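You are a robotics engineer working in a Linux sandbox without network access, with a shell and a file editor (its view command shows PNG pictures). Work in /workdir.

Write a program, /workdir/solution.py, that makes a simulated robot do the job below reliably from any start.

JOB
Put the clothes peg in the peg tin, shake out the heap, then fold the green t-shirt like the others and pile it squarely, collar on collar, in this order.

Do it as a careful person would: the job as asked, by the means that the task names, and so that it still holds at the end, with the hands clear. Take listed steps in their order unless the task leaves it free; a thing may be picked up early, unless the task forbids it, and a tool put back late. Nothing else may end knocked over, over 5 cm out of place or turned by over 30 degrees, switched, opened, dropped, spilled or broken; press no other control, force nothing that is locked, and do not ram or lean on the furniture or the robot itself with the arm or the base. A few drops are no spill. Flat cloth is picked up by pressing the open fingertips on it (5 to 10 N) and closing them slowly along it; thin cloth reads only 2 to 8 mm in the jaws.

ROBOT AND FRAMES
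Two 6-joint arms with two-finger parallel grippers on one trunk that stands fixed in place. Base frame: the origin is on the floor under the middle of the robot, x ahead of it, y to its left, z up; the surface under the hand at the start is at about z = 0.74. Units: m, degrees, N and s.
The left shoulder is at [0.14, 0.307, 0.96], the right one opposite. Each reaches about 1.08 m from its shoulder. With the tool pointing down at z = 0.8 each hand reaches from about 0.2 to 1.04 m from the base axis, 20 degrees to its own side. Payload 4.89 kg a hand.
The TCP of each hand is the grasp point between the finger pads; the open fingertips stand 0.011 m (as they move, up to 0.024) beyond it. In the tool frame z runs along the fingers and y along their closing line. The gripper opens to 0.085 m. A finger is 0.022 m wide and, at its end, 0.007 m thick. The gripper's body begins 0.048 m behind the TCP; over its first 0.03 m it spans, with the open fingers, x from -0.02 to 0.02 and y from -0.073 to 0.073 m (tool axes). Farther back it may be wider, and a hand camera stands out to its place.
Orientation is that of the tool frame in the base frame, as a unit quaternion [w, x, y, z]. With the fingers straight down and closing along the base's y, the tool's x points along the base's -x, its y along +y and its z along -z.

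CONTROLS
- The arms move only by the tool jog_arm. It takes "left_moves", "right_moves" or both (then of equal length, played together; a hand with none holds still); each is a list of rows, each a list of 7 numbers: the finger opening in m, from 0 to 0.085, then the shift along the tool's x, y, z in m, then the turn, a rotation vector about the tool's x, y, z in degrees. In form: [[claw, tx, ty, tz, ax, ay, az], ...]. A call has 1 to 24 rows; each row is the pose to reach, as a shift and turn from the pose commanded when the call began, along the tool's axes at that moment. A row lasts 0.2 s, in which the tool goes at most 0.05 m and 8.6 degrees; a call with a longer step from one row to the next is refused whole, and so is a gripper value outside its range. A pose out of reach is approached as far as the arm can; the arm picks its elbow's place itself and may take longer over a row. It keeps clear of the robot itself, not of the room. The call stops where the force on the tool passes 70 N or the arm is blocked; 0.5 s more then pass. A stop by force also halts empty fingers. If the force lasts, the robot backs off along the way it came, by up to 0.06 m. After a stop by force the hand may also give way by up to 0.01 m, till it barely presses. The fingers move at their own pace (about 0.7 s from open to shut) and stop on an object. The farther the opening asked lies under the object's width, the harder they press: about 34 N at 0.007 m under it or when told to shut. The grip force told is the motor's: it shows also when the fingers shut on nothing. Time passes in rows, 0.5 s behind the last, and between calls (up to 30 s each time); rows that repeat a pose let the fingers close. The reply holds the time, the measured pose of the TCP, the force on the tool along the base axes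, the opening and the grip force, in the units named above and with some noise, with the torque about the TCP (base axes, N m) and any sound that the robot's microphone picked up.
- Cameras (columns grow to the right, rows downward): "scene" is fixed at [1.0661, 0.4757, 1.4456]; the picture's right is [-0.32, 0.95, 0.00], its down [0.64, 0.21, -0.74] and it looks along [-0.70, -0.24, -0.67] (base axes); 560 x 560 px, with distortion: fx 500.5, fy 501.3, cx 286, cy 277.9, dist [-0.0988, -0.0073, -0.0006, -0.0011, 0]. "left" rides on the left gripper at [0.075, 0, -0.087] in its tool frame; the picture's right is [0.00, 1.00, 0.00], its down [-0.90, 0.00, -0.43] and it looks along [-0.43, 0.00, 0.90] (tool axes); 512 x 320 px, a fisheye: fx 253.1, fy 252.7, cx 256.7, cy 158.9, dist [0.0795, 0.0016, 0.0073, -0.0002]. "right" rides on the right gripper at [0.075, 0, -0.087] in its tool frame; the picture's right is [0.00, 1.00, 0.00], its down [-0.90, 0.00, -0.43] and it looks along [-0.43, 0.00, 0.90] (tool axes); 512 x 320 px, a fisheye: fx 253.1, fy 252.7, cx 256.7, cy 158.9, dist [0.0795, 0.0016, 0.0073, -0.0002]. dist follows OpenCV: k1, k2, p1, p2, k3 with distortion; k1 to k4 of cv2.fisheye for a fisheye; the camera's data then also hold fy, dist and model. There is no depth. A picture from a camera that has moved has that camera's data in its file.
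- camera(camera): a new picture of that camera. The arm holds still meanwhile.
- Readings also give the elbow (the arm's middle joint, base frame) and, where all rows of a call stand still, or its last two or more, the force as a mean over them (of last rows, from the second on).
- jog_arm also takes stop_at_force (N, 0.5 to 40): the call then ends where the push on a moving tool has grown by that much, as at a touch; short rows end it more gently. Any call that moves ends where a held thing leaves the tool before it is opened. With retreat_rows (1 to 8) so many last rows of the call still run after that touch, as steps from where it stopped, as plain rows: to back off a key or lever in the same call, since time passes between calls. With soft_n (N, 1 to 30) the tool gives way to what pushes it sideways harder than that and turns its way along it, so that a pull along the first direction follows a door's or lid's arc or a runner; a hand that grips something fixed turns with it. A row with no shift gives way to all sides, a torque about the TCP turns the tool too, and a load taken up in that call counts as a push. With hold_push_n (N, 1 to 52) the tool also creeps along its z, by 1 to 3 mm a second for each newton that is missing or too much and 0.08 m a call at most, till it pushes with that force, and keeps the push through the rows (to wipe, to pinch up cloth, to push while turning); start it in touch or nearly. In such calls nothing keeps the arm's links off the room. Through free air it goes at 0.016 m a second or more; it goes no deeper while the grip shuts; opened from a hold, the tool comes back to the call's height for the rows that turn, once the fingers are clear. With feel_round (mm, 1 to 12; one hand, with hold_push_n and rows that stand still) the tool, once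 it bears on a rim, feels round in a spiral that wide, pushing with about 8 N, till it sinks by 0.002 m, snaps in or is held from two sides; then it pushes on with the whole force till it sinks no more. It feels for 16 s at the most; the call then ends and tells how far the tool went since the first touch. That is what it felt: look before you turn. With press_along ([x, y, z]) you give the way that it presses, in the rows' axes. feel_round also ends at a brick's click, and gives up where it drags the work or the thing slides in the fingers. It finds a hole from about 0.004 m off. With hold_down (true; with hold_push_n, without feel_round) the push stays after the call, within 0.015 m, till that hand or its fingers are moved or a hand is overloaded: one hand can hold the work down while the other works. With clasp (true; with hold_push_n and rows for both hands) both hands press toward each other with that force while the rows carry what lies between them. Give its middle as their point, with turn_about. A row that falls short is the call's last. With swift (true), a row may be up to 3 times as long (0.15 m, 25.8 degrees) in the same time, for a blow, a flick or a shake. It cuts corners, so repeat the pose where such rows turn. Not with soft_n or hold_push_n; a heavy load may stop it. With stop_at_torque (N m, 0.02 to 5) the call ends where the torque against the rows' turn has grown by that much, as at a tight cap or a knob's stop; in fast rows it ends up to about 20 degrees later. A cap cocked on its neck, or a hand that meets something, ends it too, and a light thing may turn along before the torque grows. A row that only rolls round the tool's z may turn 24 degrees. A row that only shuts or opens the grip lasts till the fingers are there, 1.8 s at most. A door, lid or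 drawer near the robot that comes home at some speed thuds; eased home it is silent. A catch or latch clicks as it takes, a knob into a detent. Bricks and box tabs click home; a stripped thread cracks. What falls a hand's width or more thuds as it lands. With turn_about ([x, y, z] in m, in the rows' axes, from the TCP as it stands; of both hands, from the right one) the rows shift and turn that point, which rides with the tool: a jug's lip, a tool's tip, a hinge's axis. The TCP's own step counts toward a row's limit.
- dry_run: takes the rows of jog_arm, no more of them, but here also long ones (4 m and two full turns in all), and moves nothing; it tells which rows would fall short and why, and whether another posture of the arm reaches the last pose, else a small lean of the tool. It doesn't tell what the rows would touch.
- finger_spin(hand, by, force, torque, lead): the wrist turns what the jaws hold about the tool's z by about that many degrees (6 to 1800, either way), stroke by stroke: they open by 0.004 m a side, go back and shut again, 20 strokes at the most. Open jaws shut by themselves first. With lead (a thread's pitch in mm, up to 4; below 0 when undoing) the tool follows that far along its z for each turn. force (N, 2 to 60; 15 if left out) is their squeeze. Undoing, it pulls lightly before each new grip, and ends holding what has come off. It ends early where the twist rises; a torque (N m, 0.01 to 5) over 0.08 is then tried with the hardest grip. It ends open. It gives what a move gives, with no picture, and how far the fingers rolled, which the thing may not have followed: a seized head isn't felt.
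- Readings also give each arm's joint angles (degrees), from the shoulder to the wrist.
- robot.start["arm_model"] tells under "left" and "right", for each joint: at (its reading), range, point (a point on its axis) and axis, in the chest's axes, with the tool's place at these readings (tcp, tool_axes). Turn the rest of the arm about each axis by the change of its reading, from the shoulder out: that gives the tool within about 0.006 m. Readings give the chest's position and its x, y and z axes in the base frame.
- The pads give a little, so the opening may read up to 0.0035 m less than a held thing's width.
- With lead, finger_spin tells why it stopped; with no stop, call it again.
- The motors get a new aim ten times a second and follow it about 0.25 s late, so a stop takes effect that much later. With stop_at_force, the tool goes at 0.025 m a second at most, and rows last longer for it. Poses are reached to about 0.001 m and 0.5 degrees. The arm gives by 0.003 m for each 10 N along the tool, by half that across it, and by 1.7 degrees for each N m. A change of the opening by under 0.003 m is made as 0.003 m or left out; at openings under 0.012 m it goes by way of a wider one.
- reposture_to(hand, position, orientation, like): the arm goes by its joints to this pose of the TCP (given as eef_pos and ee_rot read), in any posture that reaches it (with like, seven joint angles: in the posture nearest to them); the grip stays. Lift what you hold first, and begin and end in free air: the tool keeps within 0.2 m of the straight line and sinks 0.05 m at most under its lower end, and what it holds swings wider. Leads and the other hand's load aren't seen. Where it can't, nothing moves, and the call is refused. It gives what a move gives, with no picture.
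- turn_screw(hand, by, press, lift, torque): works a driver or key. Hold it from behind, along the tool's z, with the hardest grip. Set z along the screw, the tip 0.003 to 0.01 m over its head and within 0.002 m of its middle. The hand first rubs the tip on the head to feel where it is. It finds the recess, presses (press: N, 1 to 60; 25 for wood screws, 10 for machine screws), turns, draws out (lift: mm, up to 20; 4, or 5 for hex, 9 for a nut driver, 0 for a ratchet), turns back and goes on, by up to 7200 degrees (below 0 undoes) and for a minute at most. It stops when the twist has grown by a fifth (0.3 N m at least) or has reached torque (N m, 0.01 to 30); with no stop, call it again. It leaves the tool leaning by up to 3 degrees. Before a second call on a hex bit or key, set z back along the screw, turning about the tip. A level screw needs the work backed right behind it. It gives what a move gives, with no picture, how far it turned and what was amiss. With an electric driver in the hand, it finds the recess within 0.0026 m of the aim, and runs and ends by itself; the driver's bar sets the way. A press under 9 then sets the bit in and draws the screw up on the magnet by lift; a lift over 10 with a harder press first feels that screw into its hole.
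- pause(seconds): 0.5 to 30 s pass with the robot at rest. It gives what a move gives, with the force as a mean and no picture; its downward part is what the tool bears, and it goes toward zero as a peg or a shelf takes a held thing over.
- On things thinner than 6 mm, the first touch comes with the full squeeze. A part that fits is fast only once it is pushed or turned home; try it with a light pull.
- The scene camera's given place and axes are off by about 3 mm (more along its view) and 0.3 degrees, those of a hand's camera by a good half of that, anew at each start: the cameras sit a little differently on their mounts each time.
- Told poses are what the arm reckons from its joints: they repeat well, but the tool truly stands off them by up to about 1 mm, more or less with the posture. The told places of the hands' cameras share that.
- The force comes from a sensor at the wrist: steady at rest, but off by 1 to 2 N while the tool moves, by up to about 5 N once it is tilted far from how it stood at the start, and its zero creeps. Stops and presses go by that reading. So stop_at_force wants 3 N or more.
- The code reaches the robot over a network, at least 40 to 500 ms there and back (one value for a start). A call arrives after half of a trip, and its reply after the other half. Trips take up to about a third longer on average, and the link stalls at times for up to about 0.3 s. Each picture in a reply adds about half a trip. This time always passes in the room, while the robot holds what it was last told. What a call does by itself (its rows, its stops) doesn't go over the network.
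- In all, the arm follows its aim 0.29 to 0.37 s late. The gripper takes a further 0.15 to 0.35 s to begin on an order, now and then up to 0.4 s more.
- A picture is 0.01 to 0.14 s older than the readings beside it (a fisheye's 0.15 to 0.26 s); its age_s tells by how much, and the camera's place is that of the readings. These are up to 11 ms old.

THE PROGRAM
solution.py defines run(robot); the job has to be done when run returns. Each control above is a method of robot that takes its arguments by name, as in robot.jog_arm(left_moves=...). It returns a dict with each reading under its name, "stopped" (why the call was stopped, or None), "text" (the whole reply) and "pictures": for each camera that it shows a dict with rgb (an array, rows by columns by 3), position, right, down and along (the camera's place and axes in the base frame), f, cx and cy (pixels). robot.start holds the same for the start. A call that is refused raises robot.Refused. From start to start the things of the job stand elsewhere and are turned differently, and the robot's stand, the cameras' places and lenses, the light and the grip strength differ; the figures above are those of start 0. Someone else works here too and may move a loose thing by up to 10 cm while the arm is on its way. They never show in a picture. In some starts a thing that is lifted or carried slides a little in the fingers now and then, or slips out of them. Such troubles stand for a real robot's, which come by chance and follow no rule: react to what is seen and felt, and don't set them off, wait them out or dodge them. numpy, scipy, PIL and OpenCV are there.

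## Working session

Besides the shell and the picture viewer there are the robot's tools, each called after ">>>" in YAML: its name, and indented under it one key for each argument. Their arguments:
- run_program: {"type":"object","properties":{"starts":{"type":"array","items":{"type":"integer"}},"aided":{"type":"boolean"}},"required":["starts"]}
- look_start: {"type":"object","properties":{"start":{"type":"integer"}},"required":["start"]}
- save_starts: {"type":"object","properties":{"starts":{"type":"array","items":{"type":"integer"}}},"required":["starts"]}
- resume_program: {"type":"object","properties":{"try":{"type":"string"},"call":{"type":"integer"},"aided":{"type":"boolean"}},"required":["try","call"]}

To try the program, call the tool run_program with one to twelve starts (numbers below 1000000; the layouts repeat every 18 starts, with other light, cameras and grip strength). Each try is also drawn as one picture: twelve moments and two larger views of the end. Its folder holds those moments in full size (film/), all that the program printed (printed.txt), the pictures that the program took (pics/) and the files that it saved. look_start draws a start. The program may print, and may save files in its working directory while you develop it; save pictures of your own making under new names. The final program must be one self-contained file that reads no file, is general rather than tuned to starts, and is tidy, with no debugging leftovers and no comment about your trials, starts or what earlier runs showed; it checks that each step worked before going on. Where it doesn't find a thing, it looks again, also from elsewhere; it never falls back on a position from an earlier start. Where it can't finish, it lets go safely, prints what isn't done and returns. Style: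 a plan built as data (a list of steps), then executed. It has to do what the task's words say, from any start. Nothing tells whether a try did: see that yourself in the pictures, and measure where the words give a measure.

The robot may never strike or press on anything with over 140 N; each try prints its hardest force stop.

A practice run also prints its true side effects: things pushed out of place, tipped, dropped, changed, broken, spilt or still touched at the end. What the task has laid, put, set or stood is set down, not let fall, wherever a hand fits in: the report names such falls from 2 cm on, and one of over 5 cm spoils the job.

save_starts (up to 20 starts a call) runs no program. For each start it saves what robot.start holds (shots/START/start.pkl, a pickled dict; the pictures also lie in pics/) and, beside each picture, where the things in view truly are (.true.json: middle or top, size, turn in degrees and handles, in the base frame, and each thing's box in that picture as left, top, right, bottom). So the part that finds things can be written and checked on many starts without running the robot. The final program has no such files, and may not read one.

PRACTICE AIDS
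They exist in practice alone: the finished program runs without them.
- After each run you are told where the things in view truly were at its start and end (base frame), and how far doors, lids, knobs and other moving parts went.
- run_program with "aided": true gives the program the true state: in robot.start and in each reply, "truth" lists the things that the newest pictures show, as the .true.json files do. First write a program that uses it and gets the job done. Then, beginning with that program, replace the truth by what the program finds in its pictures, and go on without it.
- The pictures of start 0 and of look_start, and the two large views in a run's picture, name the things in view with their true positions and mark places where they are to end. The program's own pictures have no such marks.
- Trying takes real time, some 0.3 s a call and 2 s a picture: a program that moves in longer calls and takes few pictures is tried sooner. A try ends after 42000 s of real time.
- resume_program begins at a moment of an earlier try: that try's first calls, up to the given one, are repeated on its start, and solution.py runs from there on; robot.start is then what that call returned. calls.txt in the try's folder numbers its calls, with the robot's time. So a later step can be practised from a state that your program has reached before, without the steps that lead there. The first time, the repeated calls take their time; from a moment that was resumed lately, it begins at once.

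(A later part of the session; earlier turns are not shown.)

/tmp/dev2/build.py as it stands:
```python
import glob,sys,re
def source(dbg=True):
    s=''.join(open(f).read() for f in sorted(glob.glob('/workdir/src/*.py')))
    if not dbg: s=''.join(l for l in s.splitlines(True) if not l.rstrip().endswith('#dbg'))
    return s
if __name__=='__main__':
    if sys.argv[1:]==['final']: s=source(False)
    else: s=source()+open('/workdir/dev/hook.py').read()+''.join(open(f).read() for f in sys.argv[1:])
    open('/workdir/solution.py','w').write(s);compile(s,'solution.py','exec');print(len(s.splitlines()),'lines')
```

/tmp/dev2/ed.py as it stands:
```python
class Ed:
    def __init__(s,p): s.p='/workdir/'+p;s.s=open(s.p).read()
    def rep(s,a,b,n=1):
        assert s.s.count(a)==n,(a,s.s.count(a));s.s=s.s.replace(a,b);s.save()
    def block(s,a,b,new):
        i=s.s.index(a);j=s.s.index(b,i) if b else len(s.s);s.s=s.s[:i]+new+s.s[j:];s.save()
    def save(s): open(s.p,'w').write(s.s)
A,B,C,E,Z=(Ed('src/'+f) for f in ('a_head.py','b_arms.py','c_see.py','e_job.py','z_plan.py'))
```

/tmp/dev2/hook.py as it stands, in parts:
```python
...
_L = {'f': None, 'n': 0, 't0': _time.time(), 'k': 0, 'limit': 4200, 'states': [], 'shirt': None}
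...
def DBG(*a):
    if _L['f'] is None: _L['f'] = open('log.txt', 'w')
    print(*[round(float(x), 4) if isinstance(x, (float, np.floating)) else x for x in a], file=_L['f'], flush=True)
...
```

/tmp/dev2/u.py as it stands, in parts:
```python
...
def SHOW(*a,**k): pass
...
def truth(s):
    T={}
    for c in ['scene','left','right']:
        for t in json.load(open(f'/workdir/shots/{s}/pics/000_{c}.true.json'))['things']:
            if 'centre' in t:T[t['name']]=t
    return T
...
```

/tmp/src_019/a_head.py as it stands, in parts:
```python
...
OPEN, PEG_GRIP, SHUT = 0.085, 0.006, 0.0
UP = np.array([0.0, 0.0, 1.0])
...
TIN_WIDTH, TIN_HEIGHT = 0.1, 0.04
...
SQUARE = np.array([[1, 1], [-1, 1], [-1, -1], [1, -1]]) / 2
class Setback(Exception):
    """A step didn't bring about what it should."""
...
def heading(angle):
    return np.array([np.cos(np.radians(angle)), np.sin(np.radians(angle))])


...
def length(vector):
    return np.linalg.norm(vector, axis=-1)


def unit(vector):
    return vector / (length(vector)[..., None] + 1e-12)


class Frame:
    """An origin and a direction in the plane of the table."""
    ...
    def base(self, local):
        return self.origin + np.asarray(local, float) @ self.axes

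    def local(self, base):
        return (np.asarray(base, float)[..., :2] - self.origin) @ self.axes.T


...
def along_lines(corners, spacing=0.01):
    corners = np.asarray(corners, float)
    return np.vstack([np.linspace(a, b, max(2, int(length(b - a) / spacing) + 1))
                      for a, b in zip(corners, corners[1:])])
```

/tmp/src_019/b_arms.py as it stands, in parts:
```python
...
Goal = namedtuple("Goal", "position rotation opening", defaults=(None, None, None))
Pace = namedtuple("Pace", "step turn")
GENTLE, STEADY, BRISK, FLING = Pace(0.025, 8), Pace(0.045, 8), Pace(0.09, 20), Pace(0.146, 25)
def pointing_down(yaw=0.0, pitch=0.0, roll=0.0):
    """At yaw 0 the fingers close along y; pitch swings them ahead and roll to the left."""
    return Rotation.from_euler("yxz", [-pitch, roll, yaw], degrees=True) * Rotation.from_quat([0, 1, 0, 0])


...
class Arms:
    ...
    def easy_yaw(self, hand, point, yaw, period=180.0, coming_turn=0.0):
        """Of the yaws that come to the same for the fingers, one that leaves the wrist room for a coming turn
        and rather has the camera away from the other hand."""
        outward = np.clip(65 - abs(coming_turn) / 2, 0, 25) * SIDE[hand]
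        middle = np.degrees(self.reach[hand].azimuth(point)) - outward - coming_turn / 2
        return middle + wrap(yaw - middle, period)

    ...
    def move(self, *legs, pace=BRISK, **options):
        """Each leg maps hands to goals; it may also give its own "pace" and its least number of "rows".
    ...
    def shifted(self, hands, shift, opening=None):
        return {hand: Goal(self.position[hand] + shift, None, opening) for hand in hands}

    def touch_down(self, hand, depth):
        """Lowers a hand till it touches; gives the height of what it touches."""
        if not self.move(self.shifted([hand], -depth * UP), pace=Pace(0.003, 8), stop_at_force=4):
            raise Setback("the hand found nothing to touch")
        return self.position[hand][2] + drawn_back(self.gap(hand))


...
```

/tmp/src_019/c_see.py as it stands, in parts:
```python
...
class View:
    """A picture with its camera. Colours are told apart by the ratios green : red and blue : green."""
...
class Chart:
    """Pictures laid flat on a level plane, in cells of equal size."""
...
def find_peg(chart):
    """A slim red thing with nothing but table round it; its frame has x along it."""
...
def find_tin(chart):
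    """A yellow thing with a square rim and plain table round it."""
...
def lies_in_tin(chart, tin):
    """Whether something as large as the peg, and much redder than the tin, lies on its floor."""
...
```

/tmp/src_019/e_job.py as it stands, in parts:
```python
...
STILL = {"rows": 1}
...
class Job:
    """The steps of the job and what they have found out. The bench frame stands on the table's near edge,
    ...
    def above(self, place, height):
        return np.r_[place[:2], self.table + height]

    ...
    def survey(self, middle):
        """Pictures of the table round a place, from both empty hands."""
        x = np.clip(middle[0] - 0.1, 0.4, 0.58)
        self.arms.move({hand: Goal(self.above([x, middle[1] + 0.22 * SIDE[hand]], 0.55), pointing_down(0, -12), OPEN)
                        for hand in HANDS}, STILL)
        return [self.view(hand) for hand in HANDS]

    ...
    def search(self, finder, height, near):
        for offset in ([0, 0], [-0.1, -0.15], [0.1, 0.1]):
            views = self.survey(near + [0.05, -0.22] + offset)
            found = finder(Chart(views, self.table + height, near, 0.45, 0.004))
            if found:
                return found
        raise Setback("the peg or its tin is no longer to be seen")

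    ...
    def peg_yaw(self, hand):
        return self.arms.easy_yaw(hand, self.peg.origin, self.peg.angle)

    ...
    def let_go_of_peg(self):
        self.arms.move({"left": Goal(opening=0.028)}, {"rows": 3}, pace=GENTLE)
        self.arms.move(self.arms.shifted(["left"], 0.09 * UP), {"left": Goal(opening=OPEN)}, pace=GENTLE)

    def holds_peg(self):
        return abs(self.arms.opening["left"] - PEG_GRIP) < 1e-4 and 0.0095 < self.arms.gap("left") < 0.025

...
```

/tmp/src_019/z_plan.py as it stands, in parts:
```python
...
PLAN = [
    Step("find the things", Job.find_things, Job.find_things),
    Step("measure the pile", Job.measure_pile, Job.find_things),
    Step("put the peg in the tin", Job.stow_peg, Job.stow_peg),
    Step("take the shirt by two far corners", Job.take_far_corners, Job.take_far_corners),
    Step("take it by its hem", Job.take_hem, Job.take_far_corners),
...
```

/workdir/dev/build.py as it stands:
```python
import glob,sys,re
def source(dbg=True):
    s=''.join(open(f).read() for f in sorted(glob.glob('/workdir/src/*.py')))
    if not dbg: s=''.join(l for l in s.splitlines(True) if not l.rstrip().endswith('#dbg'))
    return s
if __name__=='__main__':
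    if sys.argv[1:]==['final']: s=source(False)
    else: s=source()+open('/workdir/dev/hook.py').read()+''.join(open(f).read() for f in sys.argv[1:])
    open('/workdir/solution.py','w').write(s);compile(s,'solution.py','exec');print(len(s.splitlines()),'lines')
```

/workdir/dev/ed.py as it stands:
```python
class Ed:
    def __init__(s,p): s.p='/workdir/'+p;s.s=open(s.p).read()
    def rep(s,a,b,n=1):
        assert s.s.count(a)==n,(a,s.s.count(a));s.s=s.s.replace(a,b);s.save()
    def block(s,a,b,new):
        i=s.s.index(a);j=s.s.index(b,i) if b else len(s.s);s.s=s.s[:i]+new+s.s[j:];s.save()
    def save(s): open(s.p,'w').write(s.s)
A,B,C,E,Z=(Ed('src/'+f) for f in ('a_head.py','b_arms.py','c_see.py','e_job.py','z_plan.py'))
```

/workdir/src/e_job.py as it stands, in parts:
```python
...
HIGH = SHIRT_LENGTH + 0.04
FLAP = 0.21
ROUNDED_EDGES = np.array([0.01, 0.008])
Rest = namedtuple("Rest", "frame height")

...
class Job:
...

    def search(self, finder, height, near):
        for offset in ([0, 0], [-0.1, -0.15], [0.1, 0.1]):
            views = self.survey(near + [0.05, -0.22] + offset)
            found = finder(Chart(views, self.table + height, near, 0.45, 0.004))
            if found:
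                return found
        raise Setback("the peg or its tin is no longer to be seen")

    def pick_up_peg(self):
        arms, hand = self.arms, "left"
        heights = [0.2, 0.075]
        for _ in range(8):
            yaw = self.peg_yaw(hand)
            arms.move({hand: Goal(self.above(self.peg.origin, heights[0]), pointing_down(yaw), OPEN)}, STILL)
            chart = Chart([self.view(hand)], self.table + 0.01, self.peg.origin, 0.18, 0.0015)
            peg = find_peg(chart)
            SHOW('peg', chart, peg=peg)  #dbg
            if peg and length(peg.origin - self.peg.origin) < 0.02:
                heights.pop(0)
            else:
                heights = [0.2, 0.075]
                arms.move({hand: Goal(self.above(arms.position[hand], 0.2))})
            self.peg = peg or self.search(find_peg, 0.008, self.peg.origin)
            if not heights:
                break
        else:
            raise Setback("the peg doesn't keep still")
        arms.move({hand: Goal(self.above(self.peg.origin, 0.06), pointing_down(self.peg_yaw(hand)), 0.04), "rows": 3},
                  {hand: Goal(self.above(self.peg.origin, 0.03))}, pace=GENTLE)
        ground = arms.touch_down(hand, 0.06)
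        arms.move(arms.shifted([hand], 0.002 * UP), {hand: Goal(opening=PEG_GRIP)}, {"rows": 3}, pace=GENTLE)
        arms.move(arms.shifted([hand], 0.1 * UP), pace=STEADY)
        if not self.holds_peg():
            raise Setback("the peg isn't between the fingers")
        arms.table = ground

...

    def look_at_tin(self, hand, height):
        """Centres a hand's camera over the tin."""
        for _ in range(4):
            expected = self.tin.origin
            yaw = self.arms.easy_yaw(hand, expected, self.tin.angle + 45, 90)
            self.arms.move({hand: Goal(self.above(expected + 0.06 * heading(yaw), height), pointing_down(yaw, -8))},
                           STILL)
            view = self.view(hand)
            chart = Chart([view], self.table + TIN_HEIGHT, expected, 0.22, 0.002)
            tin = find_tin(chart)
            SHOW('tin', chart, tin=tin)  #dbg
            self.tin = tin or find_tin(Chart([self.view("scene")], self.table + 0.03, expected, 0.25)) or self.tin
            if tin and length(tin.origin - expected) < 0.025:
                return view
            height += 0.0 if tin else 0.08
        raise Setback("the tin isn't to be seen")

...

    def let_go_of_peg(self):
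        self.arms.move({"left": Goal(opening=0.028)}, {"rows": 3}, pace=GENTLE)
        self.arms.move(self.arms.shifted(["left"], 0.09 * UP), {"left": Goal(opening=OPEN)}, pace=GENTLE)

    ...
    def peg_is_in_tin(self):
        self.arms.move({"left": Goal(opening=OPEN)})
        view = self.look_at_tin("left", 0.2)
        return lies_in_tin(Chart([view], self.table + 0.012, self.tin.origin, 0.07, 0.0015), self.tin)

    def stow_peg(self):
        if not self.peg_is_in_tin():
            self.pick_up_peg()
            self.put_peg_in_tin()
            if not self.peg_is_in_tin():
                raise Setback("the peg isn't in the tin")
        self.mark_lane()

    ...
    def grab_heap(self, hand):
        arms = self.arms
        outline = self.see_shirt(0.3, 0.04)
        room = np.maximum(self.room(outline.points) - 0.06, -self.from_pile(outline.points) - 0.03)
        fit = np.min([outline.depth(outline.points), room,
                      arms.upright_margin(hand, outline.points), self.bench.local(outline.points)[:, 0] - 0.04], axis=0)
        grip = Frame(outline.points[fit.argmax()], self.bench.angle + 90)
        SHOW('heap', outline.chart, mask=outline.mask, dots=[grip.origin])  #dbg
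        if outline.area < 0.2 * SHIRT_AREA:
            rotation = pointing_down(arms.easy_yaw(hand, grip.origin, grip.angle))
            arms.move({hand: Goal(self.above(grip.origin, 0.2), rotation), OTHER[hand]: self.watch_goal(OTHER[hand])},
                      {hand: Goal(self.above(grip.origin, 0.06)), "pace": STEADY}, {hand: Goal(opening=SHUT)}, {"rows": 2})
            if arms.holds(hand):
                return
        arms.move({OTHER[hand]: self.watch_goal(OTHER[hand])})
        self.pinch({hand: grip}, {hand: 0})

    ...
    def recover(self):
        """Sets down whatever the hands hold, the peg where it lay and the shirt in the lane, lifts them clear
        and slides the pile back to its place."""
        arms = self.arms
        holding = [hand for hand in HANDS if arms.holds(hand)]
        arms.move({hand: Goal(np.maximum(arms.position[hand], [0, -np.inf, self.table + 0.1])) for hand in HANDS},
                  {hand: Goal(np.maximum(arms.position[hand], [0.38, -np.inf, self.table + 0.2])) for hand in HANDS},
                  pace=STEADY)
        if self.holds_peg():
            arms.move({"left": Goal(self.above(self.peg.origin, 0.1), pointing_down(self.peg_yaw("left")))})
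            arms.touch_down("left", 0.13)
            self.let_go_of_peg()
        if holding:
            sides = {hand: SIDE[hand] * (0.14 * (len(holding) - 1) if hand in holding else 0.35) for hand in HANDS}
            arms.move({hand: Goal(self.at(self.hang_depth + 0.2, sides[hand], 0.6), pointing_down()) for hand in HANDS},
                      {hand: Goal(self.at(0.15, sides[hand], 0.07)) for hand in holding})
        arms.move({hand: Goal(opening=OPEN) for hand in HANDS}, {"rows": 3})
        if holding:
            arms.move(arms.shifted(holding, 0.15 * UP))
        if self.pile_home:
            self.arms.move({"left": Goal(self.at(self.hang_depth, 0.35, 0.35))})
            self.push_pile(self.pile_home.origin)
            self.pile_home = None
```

```bash
cd /workdir && sed -n '/STEP put the peg/,/STEP take the shirt/p' runs/019_start12/log.txt | cut -c1-330; echo; sed -n '/STEP put the peg/,/STEP take the shirt/p' runs/019_start8/log.txt | cut -c1-330 | tail -22; cat runs/019_start12/printed.txt | head -20
```

```text
== STEP put the peg in the tin after call 11
 12[  19| 16.6] 1 sw l:[0.504 0.285 1.313] F[ 0  0 -1] g85.1 
 13[  20| 18.5] 6 sw l:[0.456 0.461 0.964] F[0 0 0] g85.1 
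 14[  21|  0.0] pic left [[0.462,0.077,0.738],[0.505,0.069,0.738],[0.489,0.003,0.754],[0.48,0.018,0.737]] [0.571,0.06,0.833] 0.1 0.905
tin score 0.9129
   show s04_tin Frame([0.41, 0.428],85.000)
red in tin 0.0 [-0.16  -0.114 -0.081 -0.061]
 15[  23| 21.5] 4 sw l:[0.318 0.273 0.964] F[0 0 0] g85.1 
 16[  24|  0.0] pic left [[0.462,0.077,0.738],[0.505,0.069,0.738],[0.489,0.003,0.754],[0.48,0.018,0.737]] [0.571,0.06,0.833] 0.1 0.905
   show s05_peg Frame([0.31963, 0.27488],45.000)
 17[  25| 23.0] 3 sw l:[0.321 0.275 0.839] F[ 0  0 -1] g85.1 
 18[  25|  0.0] pic left [[0.462,0.077,0.738],[0.505,0.069,0.738],[0.489,0.003,0.754],[0.48,0.018,0.737]] [0.571,0.06,0.833] 0.1 0.905
   show s06_peg Frame([0.31925, 0.2745],45.000)
 19[  27| 25.1] 5  l:[0.323 0.275 0.794] F[0 0 0] g40.0 
 20[  29| 28.3] 21 st l:[0.324 0.275 0.763] F[-1  1  0] g40.0 stopped in row 13 (left hand): the force on the tool changed by as much as was asked; the commanded pose now lies on the row's line, as far along as the tool got
 21[  32| 31.6] 5  l:[0.323 0.274 0.765] F[ 0  0 -1] g13.6 
 22[  34| 32.9] 3  l:[0.318 0.275 0.865] F[ 0  0 -1] g13.6 
 23[  36| 34.5] 5 sw l:[0.459 0.469 1.005] F[0 0 0] g6.0 heard: thud | stopped in row 5 (left hand): the held thing left the tool; the commanded pose is now the measured one
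SETBACK a move was cut short: stopped in row 5 (left hand): the held thing left the tool; the commanded pose is now the measured one
 24[  37| 35.7] 2  l:[0.459 0.469 1.005] F[0 0 0] g6.0 r:[ 0.638 -0.393  1.184] F[ 0  0 -1] g85.1 
 25[  38| 37.2] 4 sw l:[0.459 0.469 1.005] F[0 0 0] g85.1 r:[ 0.638 -0.393  1.184] F[0 0 0] g85.1 
== STEP put the peg in the tin after call 25
 26[  39| 38.2] 1 sw l:[0.459 0.469 1.005] F[0 0 0] g85.1 
 27[  40| 39.3] 2 sw l:[0.458 0.469 0.965] F[0 0 0] g85.1 
 28[  40|  0.0] pic left [[0.462,0.077,0.738],[0.505,0.069,0.738],[0.489,0.003,0.754],[0.48,0.018,0.737]] [0.571,0.06,0.833] 0.1 0.905
tin score 0.8846
   show s07_tin Frame([0.41, 0.426],85.000)
red in tin 8.325 [-0.145 -0.086 -0.035  0.481]
== STEP take the shirt by two far corners after call 28

 18[  29|  0.0] pic left [[0.501,0.026,0.75],[0.628,0.03,0.749],[0.497,-0.07,0.751],[0.549,0.089,0.749]] [0.716,-0.054,0.751] 0.12 0.873
   show s06_peg Frame([0.52861, 0.2938],33.690)
 19[  30| 31.1] 5  l:[0.529 0.294 0.794] F[0 0 0] g40.5 
 20[  33| 34.1] 20 st l:[0.529 0.294 0.77 ] F[0 0 1] g40.5 stopped in row 10 (left hand): the force on the tool changed by as much as was asked; the commanded pose now lies on the row's line, as far along as the tool got
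 21[  35| 36.9] 5  l:[0.529 0.294 0.773] F[ 0  0 -1] g13.2 
 22[  38| 38.6] 3  l:[0.529 0.294 0.873] F[0 0 0] g13.2 
 23[  40| 40.5] 4 sw l:[0.663 0.396 1.012] F[ 0  0 -1] g13.2 
 24[  41|  0.0] pic left [[0.501,0.026,0.75],[0.628,0.03,0.749],[0.497,-0.07,0.751],[0.549,0.089,0.749]] [0.716,-0.054,0.751] 0.12 0.873
tin score 0.7041
   show s07_tin Frame([0.598, 0.396],45.000)
 25[  45| 43.9] 6  l:[0.599 0.397 0.822] F[1 0 0] g6.0 stopped in row 6 (left hand): the held thing left the tool; the commanded pose is now the measured one
SETBACK a move was cut short: stopped in row 6 (left hand): the held thing left the tool; the commanded pose is now the measured one
 26[  47| 46.0] 5  l:[0.598 0.397 0.972] F[0 1 0] g5.6 r:[ 0.507 -0.429  1.183] F[0 1 0] g85.3 
 27[  48| 48.6] 4 sw l:[0.599 0.397 0.972] F[0 0 0] g85.3 r:[ 0.507 -0.429  1.183] F[0 1 0] g85.3 
== STEP put the peg in the tin after call 27
 28[  49| 49.9] 1 sw l:[0.599 0.397 0.972] F[0 0 0] g85.3 
 29[  51| 51.7] 2 sw l:[0.662 0.396 0.972] F[-1  0 -1] g85.3 
 30[  52|  0.0] pic left [[0.501,0.026,0.75],[0.628,0.03,0.749],[0.497,-0.07,0.751],[0.549,0.089,0.749]] [0.716,-0.054,0.751] 0.12 0.873
tin score 0.8057
   show s08_tin Frame([0.598, 0.396],45.000)
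red in tin 8.9775 [-0.04   0.008  0.07   0.557]
== STEP take the shirt by two far corners after call 30
Setback in 'put the peg in the tin': a move was cut short: stopped in row 5 (left hand): the held thing left the tool; the commanded pose is now the measured one
Setback in 'take the shirt by two far corners': a move was cut short: stopped in row 6 (left hand): the held thing left the tool; the commanded pose is now the measured one
Done: the peg is in its tin and the green t-shirt lies folded on the pile.
```

```bash
cd /workdir && grep -l "" runs/*/log.txt | while read f; do d=$(dirname $f); n=$(sed -n '/STEP put the peg/,/STEP take the shirt/p' $f | grep -c "left the\|slip\|leaves"); m=$(sed -n '/STEP put the peg/,/STEP take the shirt/p' $f | grep -c "show s.*_peg"); [ $m -gt 0 ] && echo -n "$(basename $d):$n "; done; echo; head -c 1500 runs/019_start12/truth.txt
```

```text
009_start0:0 009_start1:0 009_start14:0 009_start3:0 009_start6:0 009_start8:0 010_start1:0 010_start14:0 010_start2:0 010_start3:0 010_start5:0 010_start7:0 012_start0:0 012_start12:0 012_start2:0 012_start4:0 012_start5:0 012_start9:0 018_start1:0 018_start14:0 018_start3:0 018_start4:0 018_start5:0 018_start6:0 019_start0:0 019_start11:0 019_start12:2 019_start15:0 019_start17:0 019_start2:0 019_start21:0 019_start23:0 019_start3:0 019_start7:0 019_start8:2 019_start9:0 
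1 [{'name': 'clothes peg', 'centre': [0.319, 0.279, 0.742], 'size': [0.074, 0.015, 0.012], 'yaw': 45.0, 'tilt': 0, 'foot_top_z': [0.736, 0.748]}, {'name': 'peg tin', 'top': [0.408, 0.429, 0.74], 'size': [0.09, 0.09], 'yaw': -96.0}, {'name': 'green work t-shirt', 'centre': [0.552, 0.063, 0.791], 'corners': [[0.616, -0.029, 0.746], [0.583, 0.162, 0.806], [0.458, 0.136, 0.773], [0.503, -0.053, 0.738]], 'top_z': 0.905, 'own_corners': [[0.462, 0.077, 0.738], [0.505, 0.069, 0.738], [0.489, 0.003, 0.754], [0.48, 0.018, 0.737]], 'lies_open': 0.1, 'neck': [0.571, 0.06, 0.833]}, {'name': 'peg tin', 'centre': [0.408, 0.429, 0.756], 'size': [0.1, 0.1, 0.04], 'yaw': -96.0, 'tilt': 0, 'foot_top_z': [0.736, 0.776]}, {'name': 'grey work shorts', 'centre': [0.695, 0.583, 0.776], 'corners': [[0.804, 0.496, 0.743], [0.738, 0.709, 0.743], [0.575, 0.656, 0.752], [0.681, 0.471, 0.744]], 'top_z': 0.875, 'own_corners': [[0.668, 0.522, 0.743], [0.776, 0.507, 0.743], [0.734, 0.691, 0.743], [0.626, 0.595, 0.743]], 'lies_open': 0.2, 'neck': [0.593, 0.651, 0.743]}, {'name': 'small laundry basket', 'centre': [0.697, 0.584, 0.781], 'size': [0.24, 0.265, 0.09], 'yaw': -77.0, 'tilt': 0, 'foot_top_z': [0.736, 0.826]}]
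3 [{'name': 'clothes peg', 'centre': [0.319, 0.279, 0.742], 'size': [0.074, 0.015, 0.012], 'yaw': 45.0, 'tilt': 0, 'foot_top_z': [0.736, 0.748]}, {'name': 'peg tin', 'top': [0.408, 0.429, 0.74], 'size': [0.09, 0.09], 'yaw': -96.0}, {'name': 'green work t-shirt', 'centre': [0.552, 0.063, 0.791], 
```

```bash
cd /workdir && cat > dev/t1.py <<'EOF'
from u import *
for s in range(100,140):
    T=truth(s)
    if 'clothes peg' not in T or 'peg tin' not in T: print(s,'missing',list(T)); continue
    p,t=np.array(T['clothes peg']['centre'][:2]),np.array(T['peg tin']['centre'][:2]); line=along_lines([p,t])
    out=[]
    for n,o in T.items():
        if n in('clothes peg','peg tin'): continue
        if 'size' in o:
            f=Frame(o['centre'][:2],o['yaw']); d=length(np.maximum(0,np.abs(f.local(line))-np.array(o['size'][:2])/2)).min()
        else:
            c=np.array(o['corners'])[:,:2]; d=length(along_lines(c[[0,1,2,3,0]])[:,None]-line).min()
        if d<0.2: out.append(f'{n[:11]}:{d:.2f}')
    st=pickle.load(open(f'/workdir/shots/{s}/start.pkl','rb'))
    z=T['peg tin']['foot_top_z'][0]
    r=[]
    for h in (0.03,0.04):
        tin=find_tin(Chart([View(st['pictures']['scene'])],z+h,t,0.25)); r.append(tin and (tin.origin-t).round(3))
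    print(s,round(length(p-t),2),out,*r)
EOF
cd dev && python3 t1.py
```

```text
100 0.16 ['green work :0.13'] [0.    0.005] [ 0.003 -0.005]
101 0.21 ['green work :0.12'] [-0.005 -0.01 ] [ 0.003 -0.003]
102 0.17 ['green work :0.20'] [0. 0.] [0.005 0.   ]
103 0.17 ['green work :0.15'] [ 0.005 -0.005] [ 0.005 -0.005]
104 0.14 ['green work :0.16'] [-0.005  0.008] [0.003 0.003]
105 0.19 ['green work :0.17'] [ 0.    -0.005] [ 0.01  -0.003]
106 0.19 ['green work :0.16'] [0.003 0.003] [0.008 0.005]
107 0.2 ['green work :0.17'] [-0.008 -0.003] [ 0.    -0.005]
108 0.16 ['green work :0.20'] [ 0.008 -0.003] [0.012 0.   ]
109 0.13 ['green work :0.20'] None None
110 0.18 ['green work :0.17'] [-0.005 -0.005] [ 0.    -0.005]
111 0.15 ['green work :0.18'] [-0.01  -0.005] [-0.007  0.   ]
112 0.14 ['green work :0.14'] [0.008 0.008] [ 0.01 -0.01]
113 0.15 ['green work :0.18'] [-0.008  0.003] [ 0.    -0.003]
114 0.15 ['green work :0.16'] [-0.013 -0.003] [-0.01  -0.003]
115 0.2 ['green work :0.14'] [-0.003  0.012] [0.005 0.005]
116 0.13 ['green work :0.20'] [ 0.003 -0.008] [ 0.005 -0.003]
117 0.15 ['green work :0.19'] [ 0.003 -0.007] [ 0.008 -0.003]
118 0.16 ['green work :0.13', 'small laund:0.17'] [ 0.008 -0.008] [ 0.    -0.005]
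119 0.21 ['green work :0.12', 'small laund:0.18'] [-0.008 -0.005] [-0.003 -0.003]
120 0.17 ['green work :0.20', 'small laund:0.18'] [-0.003  0.003] [ 0.003 -0.008]
121 0.17 ['green work :0.15'] [-0.003  0.008] [0.008 0.   ]
122 0.14 ['green work :0.16'] [-0.005  0.   ] [ 0.    -0.005]
123 0.19 ['green work :0.17'] [-0.005  0.008] [-0.01  0.01]
124 0.19 ['green work :0.16'] [ 0.    -0.003] [0.008 0.003]
125 0.2 ['green work :0.17'] [ 0.    -0.003] [ 0.005 -0.003]
126 0.16 ['green work :0.20'] [-0.002 -0.003] [ 0.002 -0.003]
127 0.13 ['green work :0.20'] [ 0.    -0.003] [ 0.013 -0.005]
128 0.18 ['green work :0.17'] [0.    0.003] [0.008 0.005]
129 0.15 ['green work :0.18'] [-0.01   0.007] [-0.01  0.  ]
130 0.14 ['green work :0.14'] [-0.003  0.008] [ 0.003 -0.005]
131 0.15 ['green work :0.18'] [-0.005  0.005] [ 0.    -0.003]
132 0.15 ['green work :0.16'] [-0.005 -0.003] [ 0.003 -0.003]
133 0.2 ['green work :0.14'] [0.    0.008] [0.003 0.005]
134 0.13 ['green work :0.20'] [ 0.005 -0.008] [ 0.005 -0.003]
135 0.15 ['green work :0.19'] None None
136 0.16 ['green work :0.13'] [-0.003  0.017] [0.    0.003]
137 0.21 ['green work :0.12', 'small laund:0.18'] [-0.003 -0.008] [ 0.    -0.005]
138 0.17 ['green work :0.20', 'small laund:0.18'] [0.    0.008] [0.003 0.   ]
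139 0.17 ['green work :0.15'] [-0.005 -0.008] [ 0.003 -0.008]
```

```bash
cd /workdir/dev && cat > /tmp/e1.py <<'EOF'
from ed import *
E.rep("FLAP = 0.21\n", "FLAP = 0.21\nOVER_RIM = TIN_HEIGHT + 0.007\n")
E.block("    def pick_up_peg(self):", "    def look_at_tin(self", '''    def look_at_peg(self):
        """Comes down over the peg in two stages, and starts anew if it has been moved meanwhile."""
        arms, heights = self.arms, [0.2, 0.075]
        for _ in range(8):
            expected = self.peg.origin
            arms.move({"left": Goal(self.above(expected, heights[0]), self.peg_rotation(), OPEN)}, STILL)
            chart = Chart([self.view("left")], self.table + 0.01, expected, 0.18, 0.0015)
            peg = find_peg(chart)
            SHOW('peg', chart, peg=peg)  #dbg
            if peg and length(peg.origin - expected) < 0.02:
                heights.pop(0)
            else:
                heights = [0.2, 0.075]
                arms.move({"left": Goal(self.above(expected, 0.2))})
            self.peg = peg or self.search_for_peg(expected)
            if not heights:
                return
        raise Setback("the peg doesn't keep still")

    def peg_rotation(self):
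        return pointing_down(self.arms.easy_yaw("left", self.peg.origin, self.peg.angle))

    def lower_left_hand(self, place, rotation, opening):
        """Goes to a place just clear of the tin's rim and then down; gives the height of what is touched there."""
        self.arms.move({"left": Goal(self.above(place, OVER_RIM), rotation, opening), "rows": 3}, pace=GENTLE)
        return self.arms.touch_down("left", OVER_RIM + 0.025)

    def draw_peg_clear(self):
        """Draws the peg away from the tin with the fingertips, if there is no room for a finger between them."""
        fingers = self.tin.local(self.peg.base(SQUARE * [0.03, 0.07]))
        if np.abs(fingers).max(-1).min() < TIN_WIDTH / 2:
            away = unit(self.peg.origin - self.tin.origin)
            self.lower_left_hand(self.peg.origin + 0.005 * away, self.peg_rotation(), PEG_GRIP)
            self.arms.move(self.arms.shifted(["left"], np.r_[0.05 * away, 0]), pace=Pace(0.008, 8), hold_push_n=4)
            self.arms.move(self.arms.shifted(["left"], 0.07 * UP), pace=GENTLE)
            self.look_at_peg()

    def pick_up_peg(self):
        arms = self.arms
        ground = self.lower_left_hand(self.peg.origin, self.peg_rotation(), 0.04)
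        arms.move(arms.shifted(["left"], 0.002 * UP), {"left": Goal(opening=PEG_GRIP)}, {"rows": 3}, pace=GENTLE)
        if not self.holds_peg():
            raise Setback("the peg isn't between the fingers")
        arms.table = ground
        arms.move({"left": Goal(self.above(self.peg.origin, OVER_RIM))}, pace=GENTLE)

''')
E.block("    def search(self", "    def look_at_peg", '''    def search_for_peg(self, near):
        for offset in ([0, 0], [-0.1, -0.15], [0.1, 0.1]):
            peg = find_peg(Chart(self.survey(near + [0.05, -0.22] + offset), self.table + 0.008, near, 0.45, 0.004))
            if peg:
                return peg
        raise Setback("the peg is no longer to be seen")

''')
E.block("    def look_at_tin(self", "    def let_go_of_peg", '''    def tin_from_afar(self):
        """The tin as the fixed camera finds it, or else as it was last seen."""
        return find_tin(Chart([self.view("scene")], self.table + 0.035, self.tin.origin, 0.25)) or self.tin

    def look_at_tin(self):
        """Centres the left hand's camera over the tin; gives its picture."""
        height = 0.2
        for _ in range(4):
            expected, yaw = self.tin.origin, self.tin_yaw()
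            self.arms.move({"left": Goal(self.above(expected + 0.06 * heading(yaw), height), pointing_down(yaw, -8),
                                         OPEN)}, STILL)
            view = self.view("left")
            chart = Chart([view], self.table + TIN_HEIGHT, expected, 0.22, 0.002)
            tin = find_tin(chart)
            SHOW('tin', chart, tin=tin)  #dbg
            self.tin = tin or self.tin_from_afar()
            if tin and length(tin.origin - expected) < 0.025:
                return view
            height += 0.0 if tin else 0.08
        raise Setback("the tin isn't to be seen")

    def tin_yaw(self):
        """The yaw at which the held peg lies along a diagonal of the tin."""
        return self.arms.easy_yaw("left", self.tin.origin, self.tin.angle + 45, 90)

    def put_peg_in_tin(self):
        if length(self.tin_from_afar().origin - self.tin.origin) > 0.025:
            raise Setback("the tin has been moved")
        if self.lower_left_hand(self.tin.origin, pointing_down(self.tin_yaw()), PEG_GRIP) > self.table + 0.018:
            raise Setback("the peg didn't get down to the tin's floor")
        self.let_go_of_peg()

''')
E.rep('''        self.arms.move({"left": Goal(opening=OPEN)})
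        view = self.look_at_tin("left", 0.2)
        return lies_in_tin(Chart([view], self.table + 0.012, self.tin.origin, 0.07, 0.0015), self.tin)
''','''        return lies_in_tin(Chart([self.look_at_tin()], self.table + 0.012, self.tin.origin, 0.07, 0.0015), self.tin)
''')
E.rep('''            self.pick_up_peg()
            self.put''','''            self.look_at_peg()
            self.draw_peg_clear()
            self.pick_up_peg()
            self.put''')
E.rep('''        if self.holds_peg():
            arms.move({"left": Goal(self.above(self.peg.origin, 0.1), pointing_down(self.peg_yaw("left")))})
            arms.touch_down("left", 0.13)
            self.let_go_of_peg()
''','')
E.rep('''        arms = self.arms
        holding = [hand''','''        arms = self.arms
        if self.holds_peg():
            arms.move({"left": Goal(self.above(arms.position["left"], OVER_RIM))}, pace=GENTLE)
            self.lower_left_hand(self.peg.origin, self.peg_rotation(), PEG_GRIP)
            self.let_go_of_peg()
        holding = [hand''')
EOF
python3 - < /tmp/e1.py
cat > pegonly.py <<'EOF'

del PLAN[3:]
_L['limit'] = 1500
EOF
cat > pegdrop.py <<'EOF'

del PLAN[3:]
_L['limit'] = 1500
_put = Job.put_peg_in_tin
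def _drop(job):
    """Test only: lets the peg go once near the tin's rim, as a slip would."""
    Job.put_peg_in_tin = _put
    rng = np.random.default_rng(int(abs(job.tin.origin.sum()) * 1e6 + abs(job.table) * 1e7))
    d = rng.uniform(0.04, 0.085); way = job.peg.origin - job.tin.origin; part = d / length(way)
    y0 = job.arms.easy_yaw("left", job.peg.origin, job.peg.angle)
    job.arms.move({"left": Goal(job.above(job.tin.origin + part * way, OVER_RIM), pointing_down(job.tin_yaw() + part * (y0 - job.tin_yaw())))}, pace=GENTLE)
    DBG('DROP', d)
    job.arms.move({"left": Goal(opening=0.03)}, {"rows": 3}, pace=GENTLE)
    raise Setback("test drop")
Job.put_peg_in_tin = _drop
MOST_SETBACKS = 4
EOF
cd .. && python3 dev/build.py dev/pegdrop.py
```

```text
1525 lines
```

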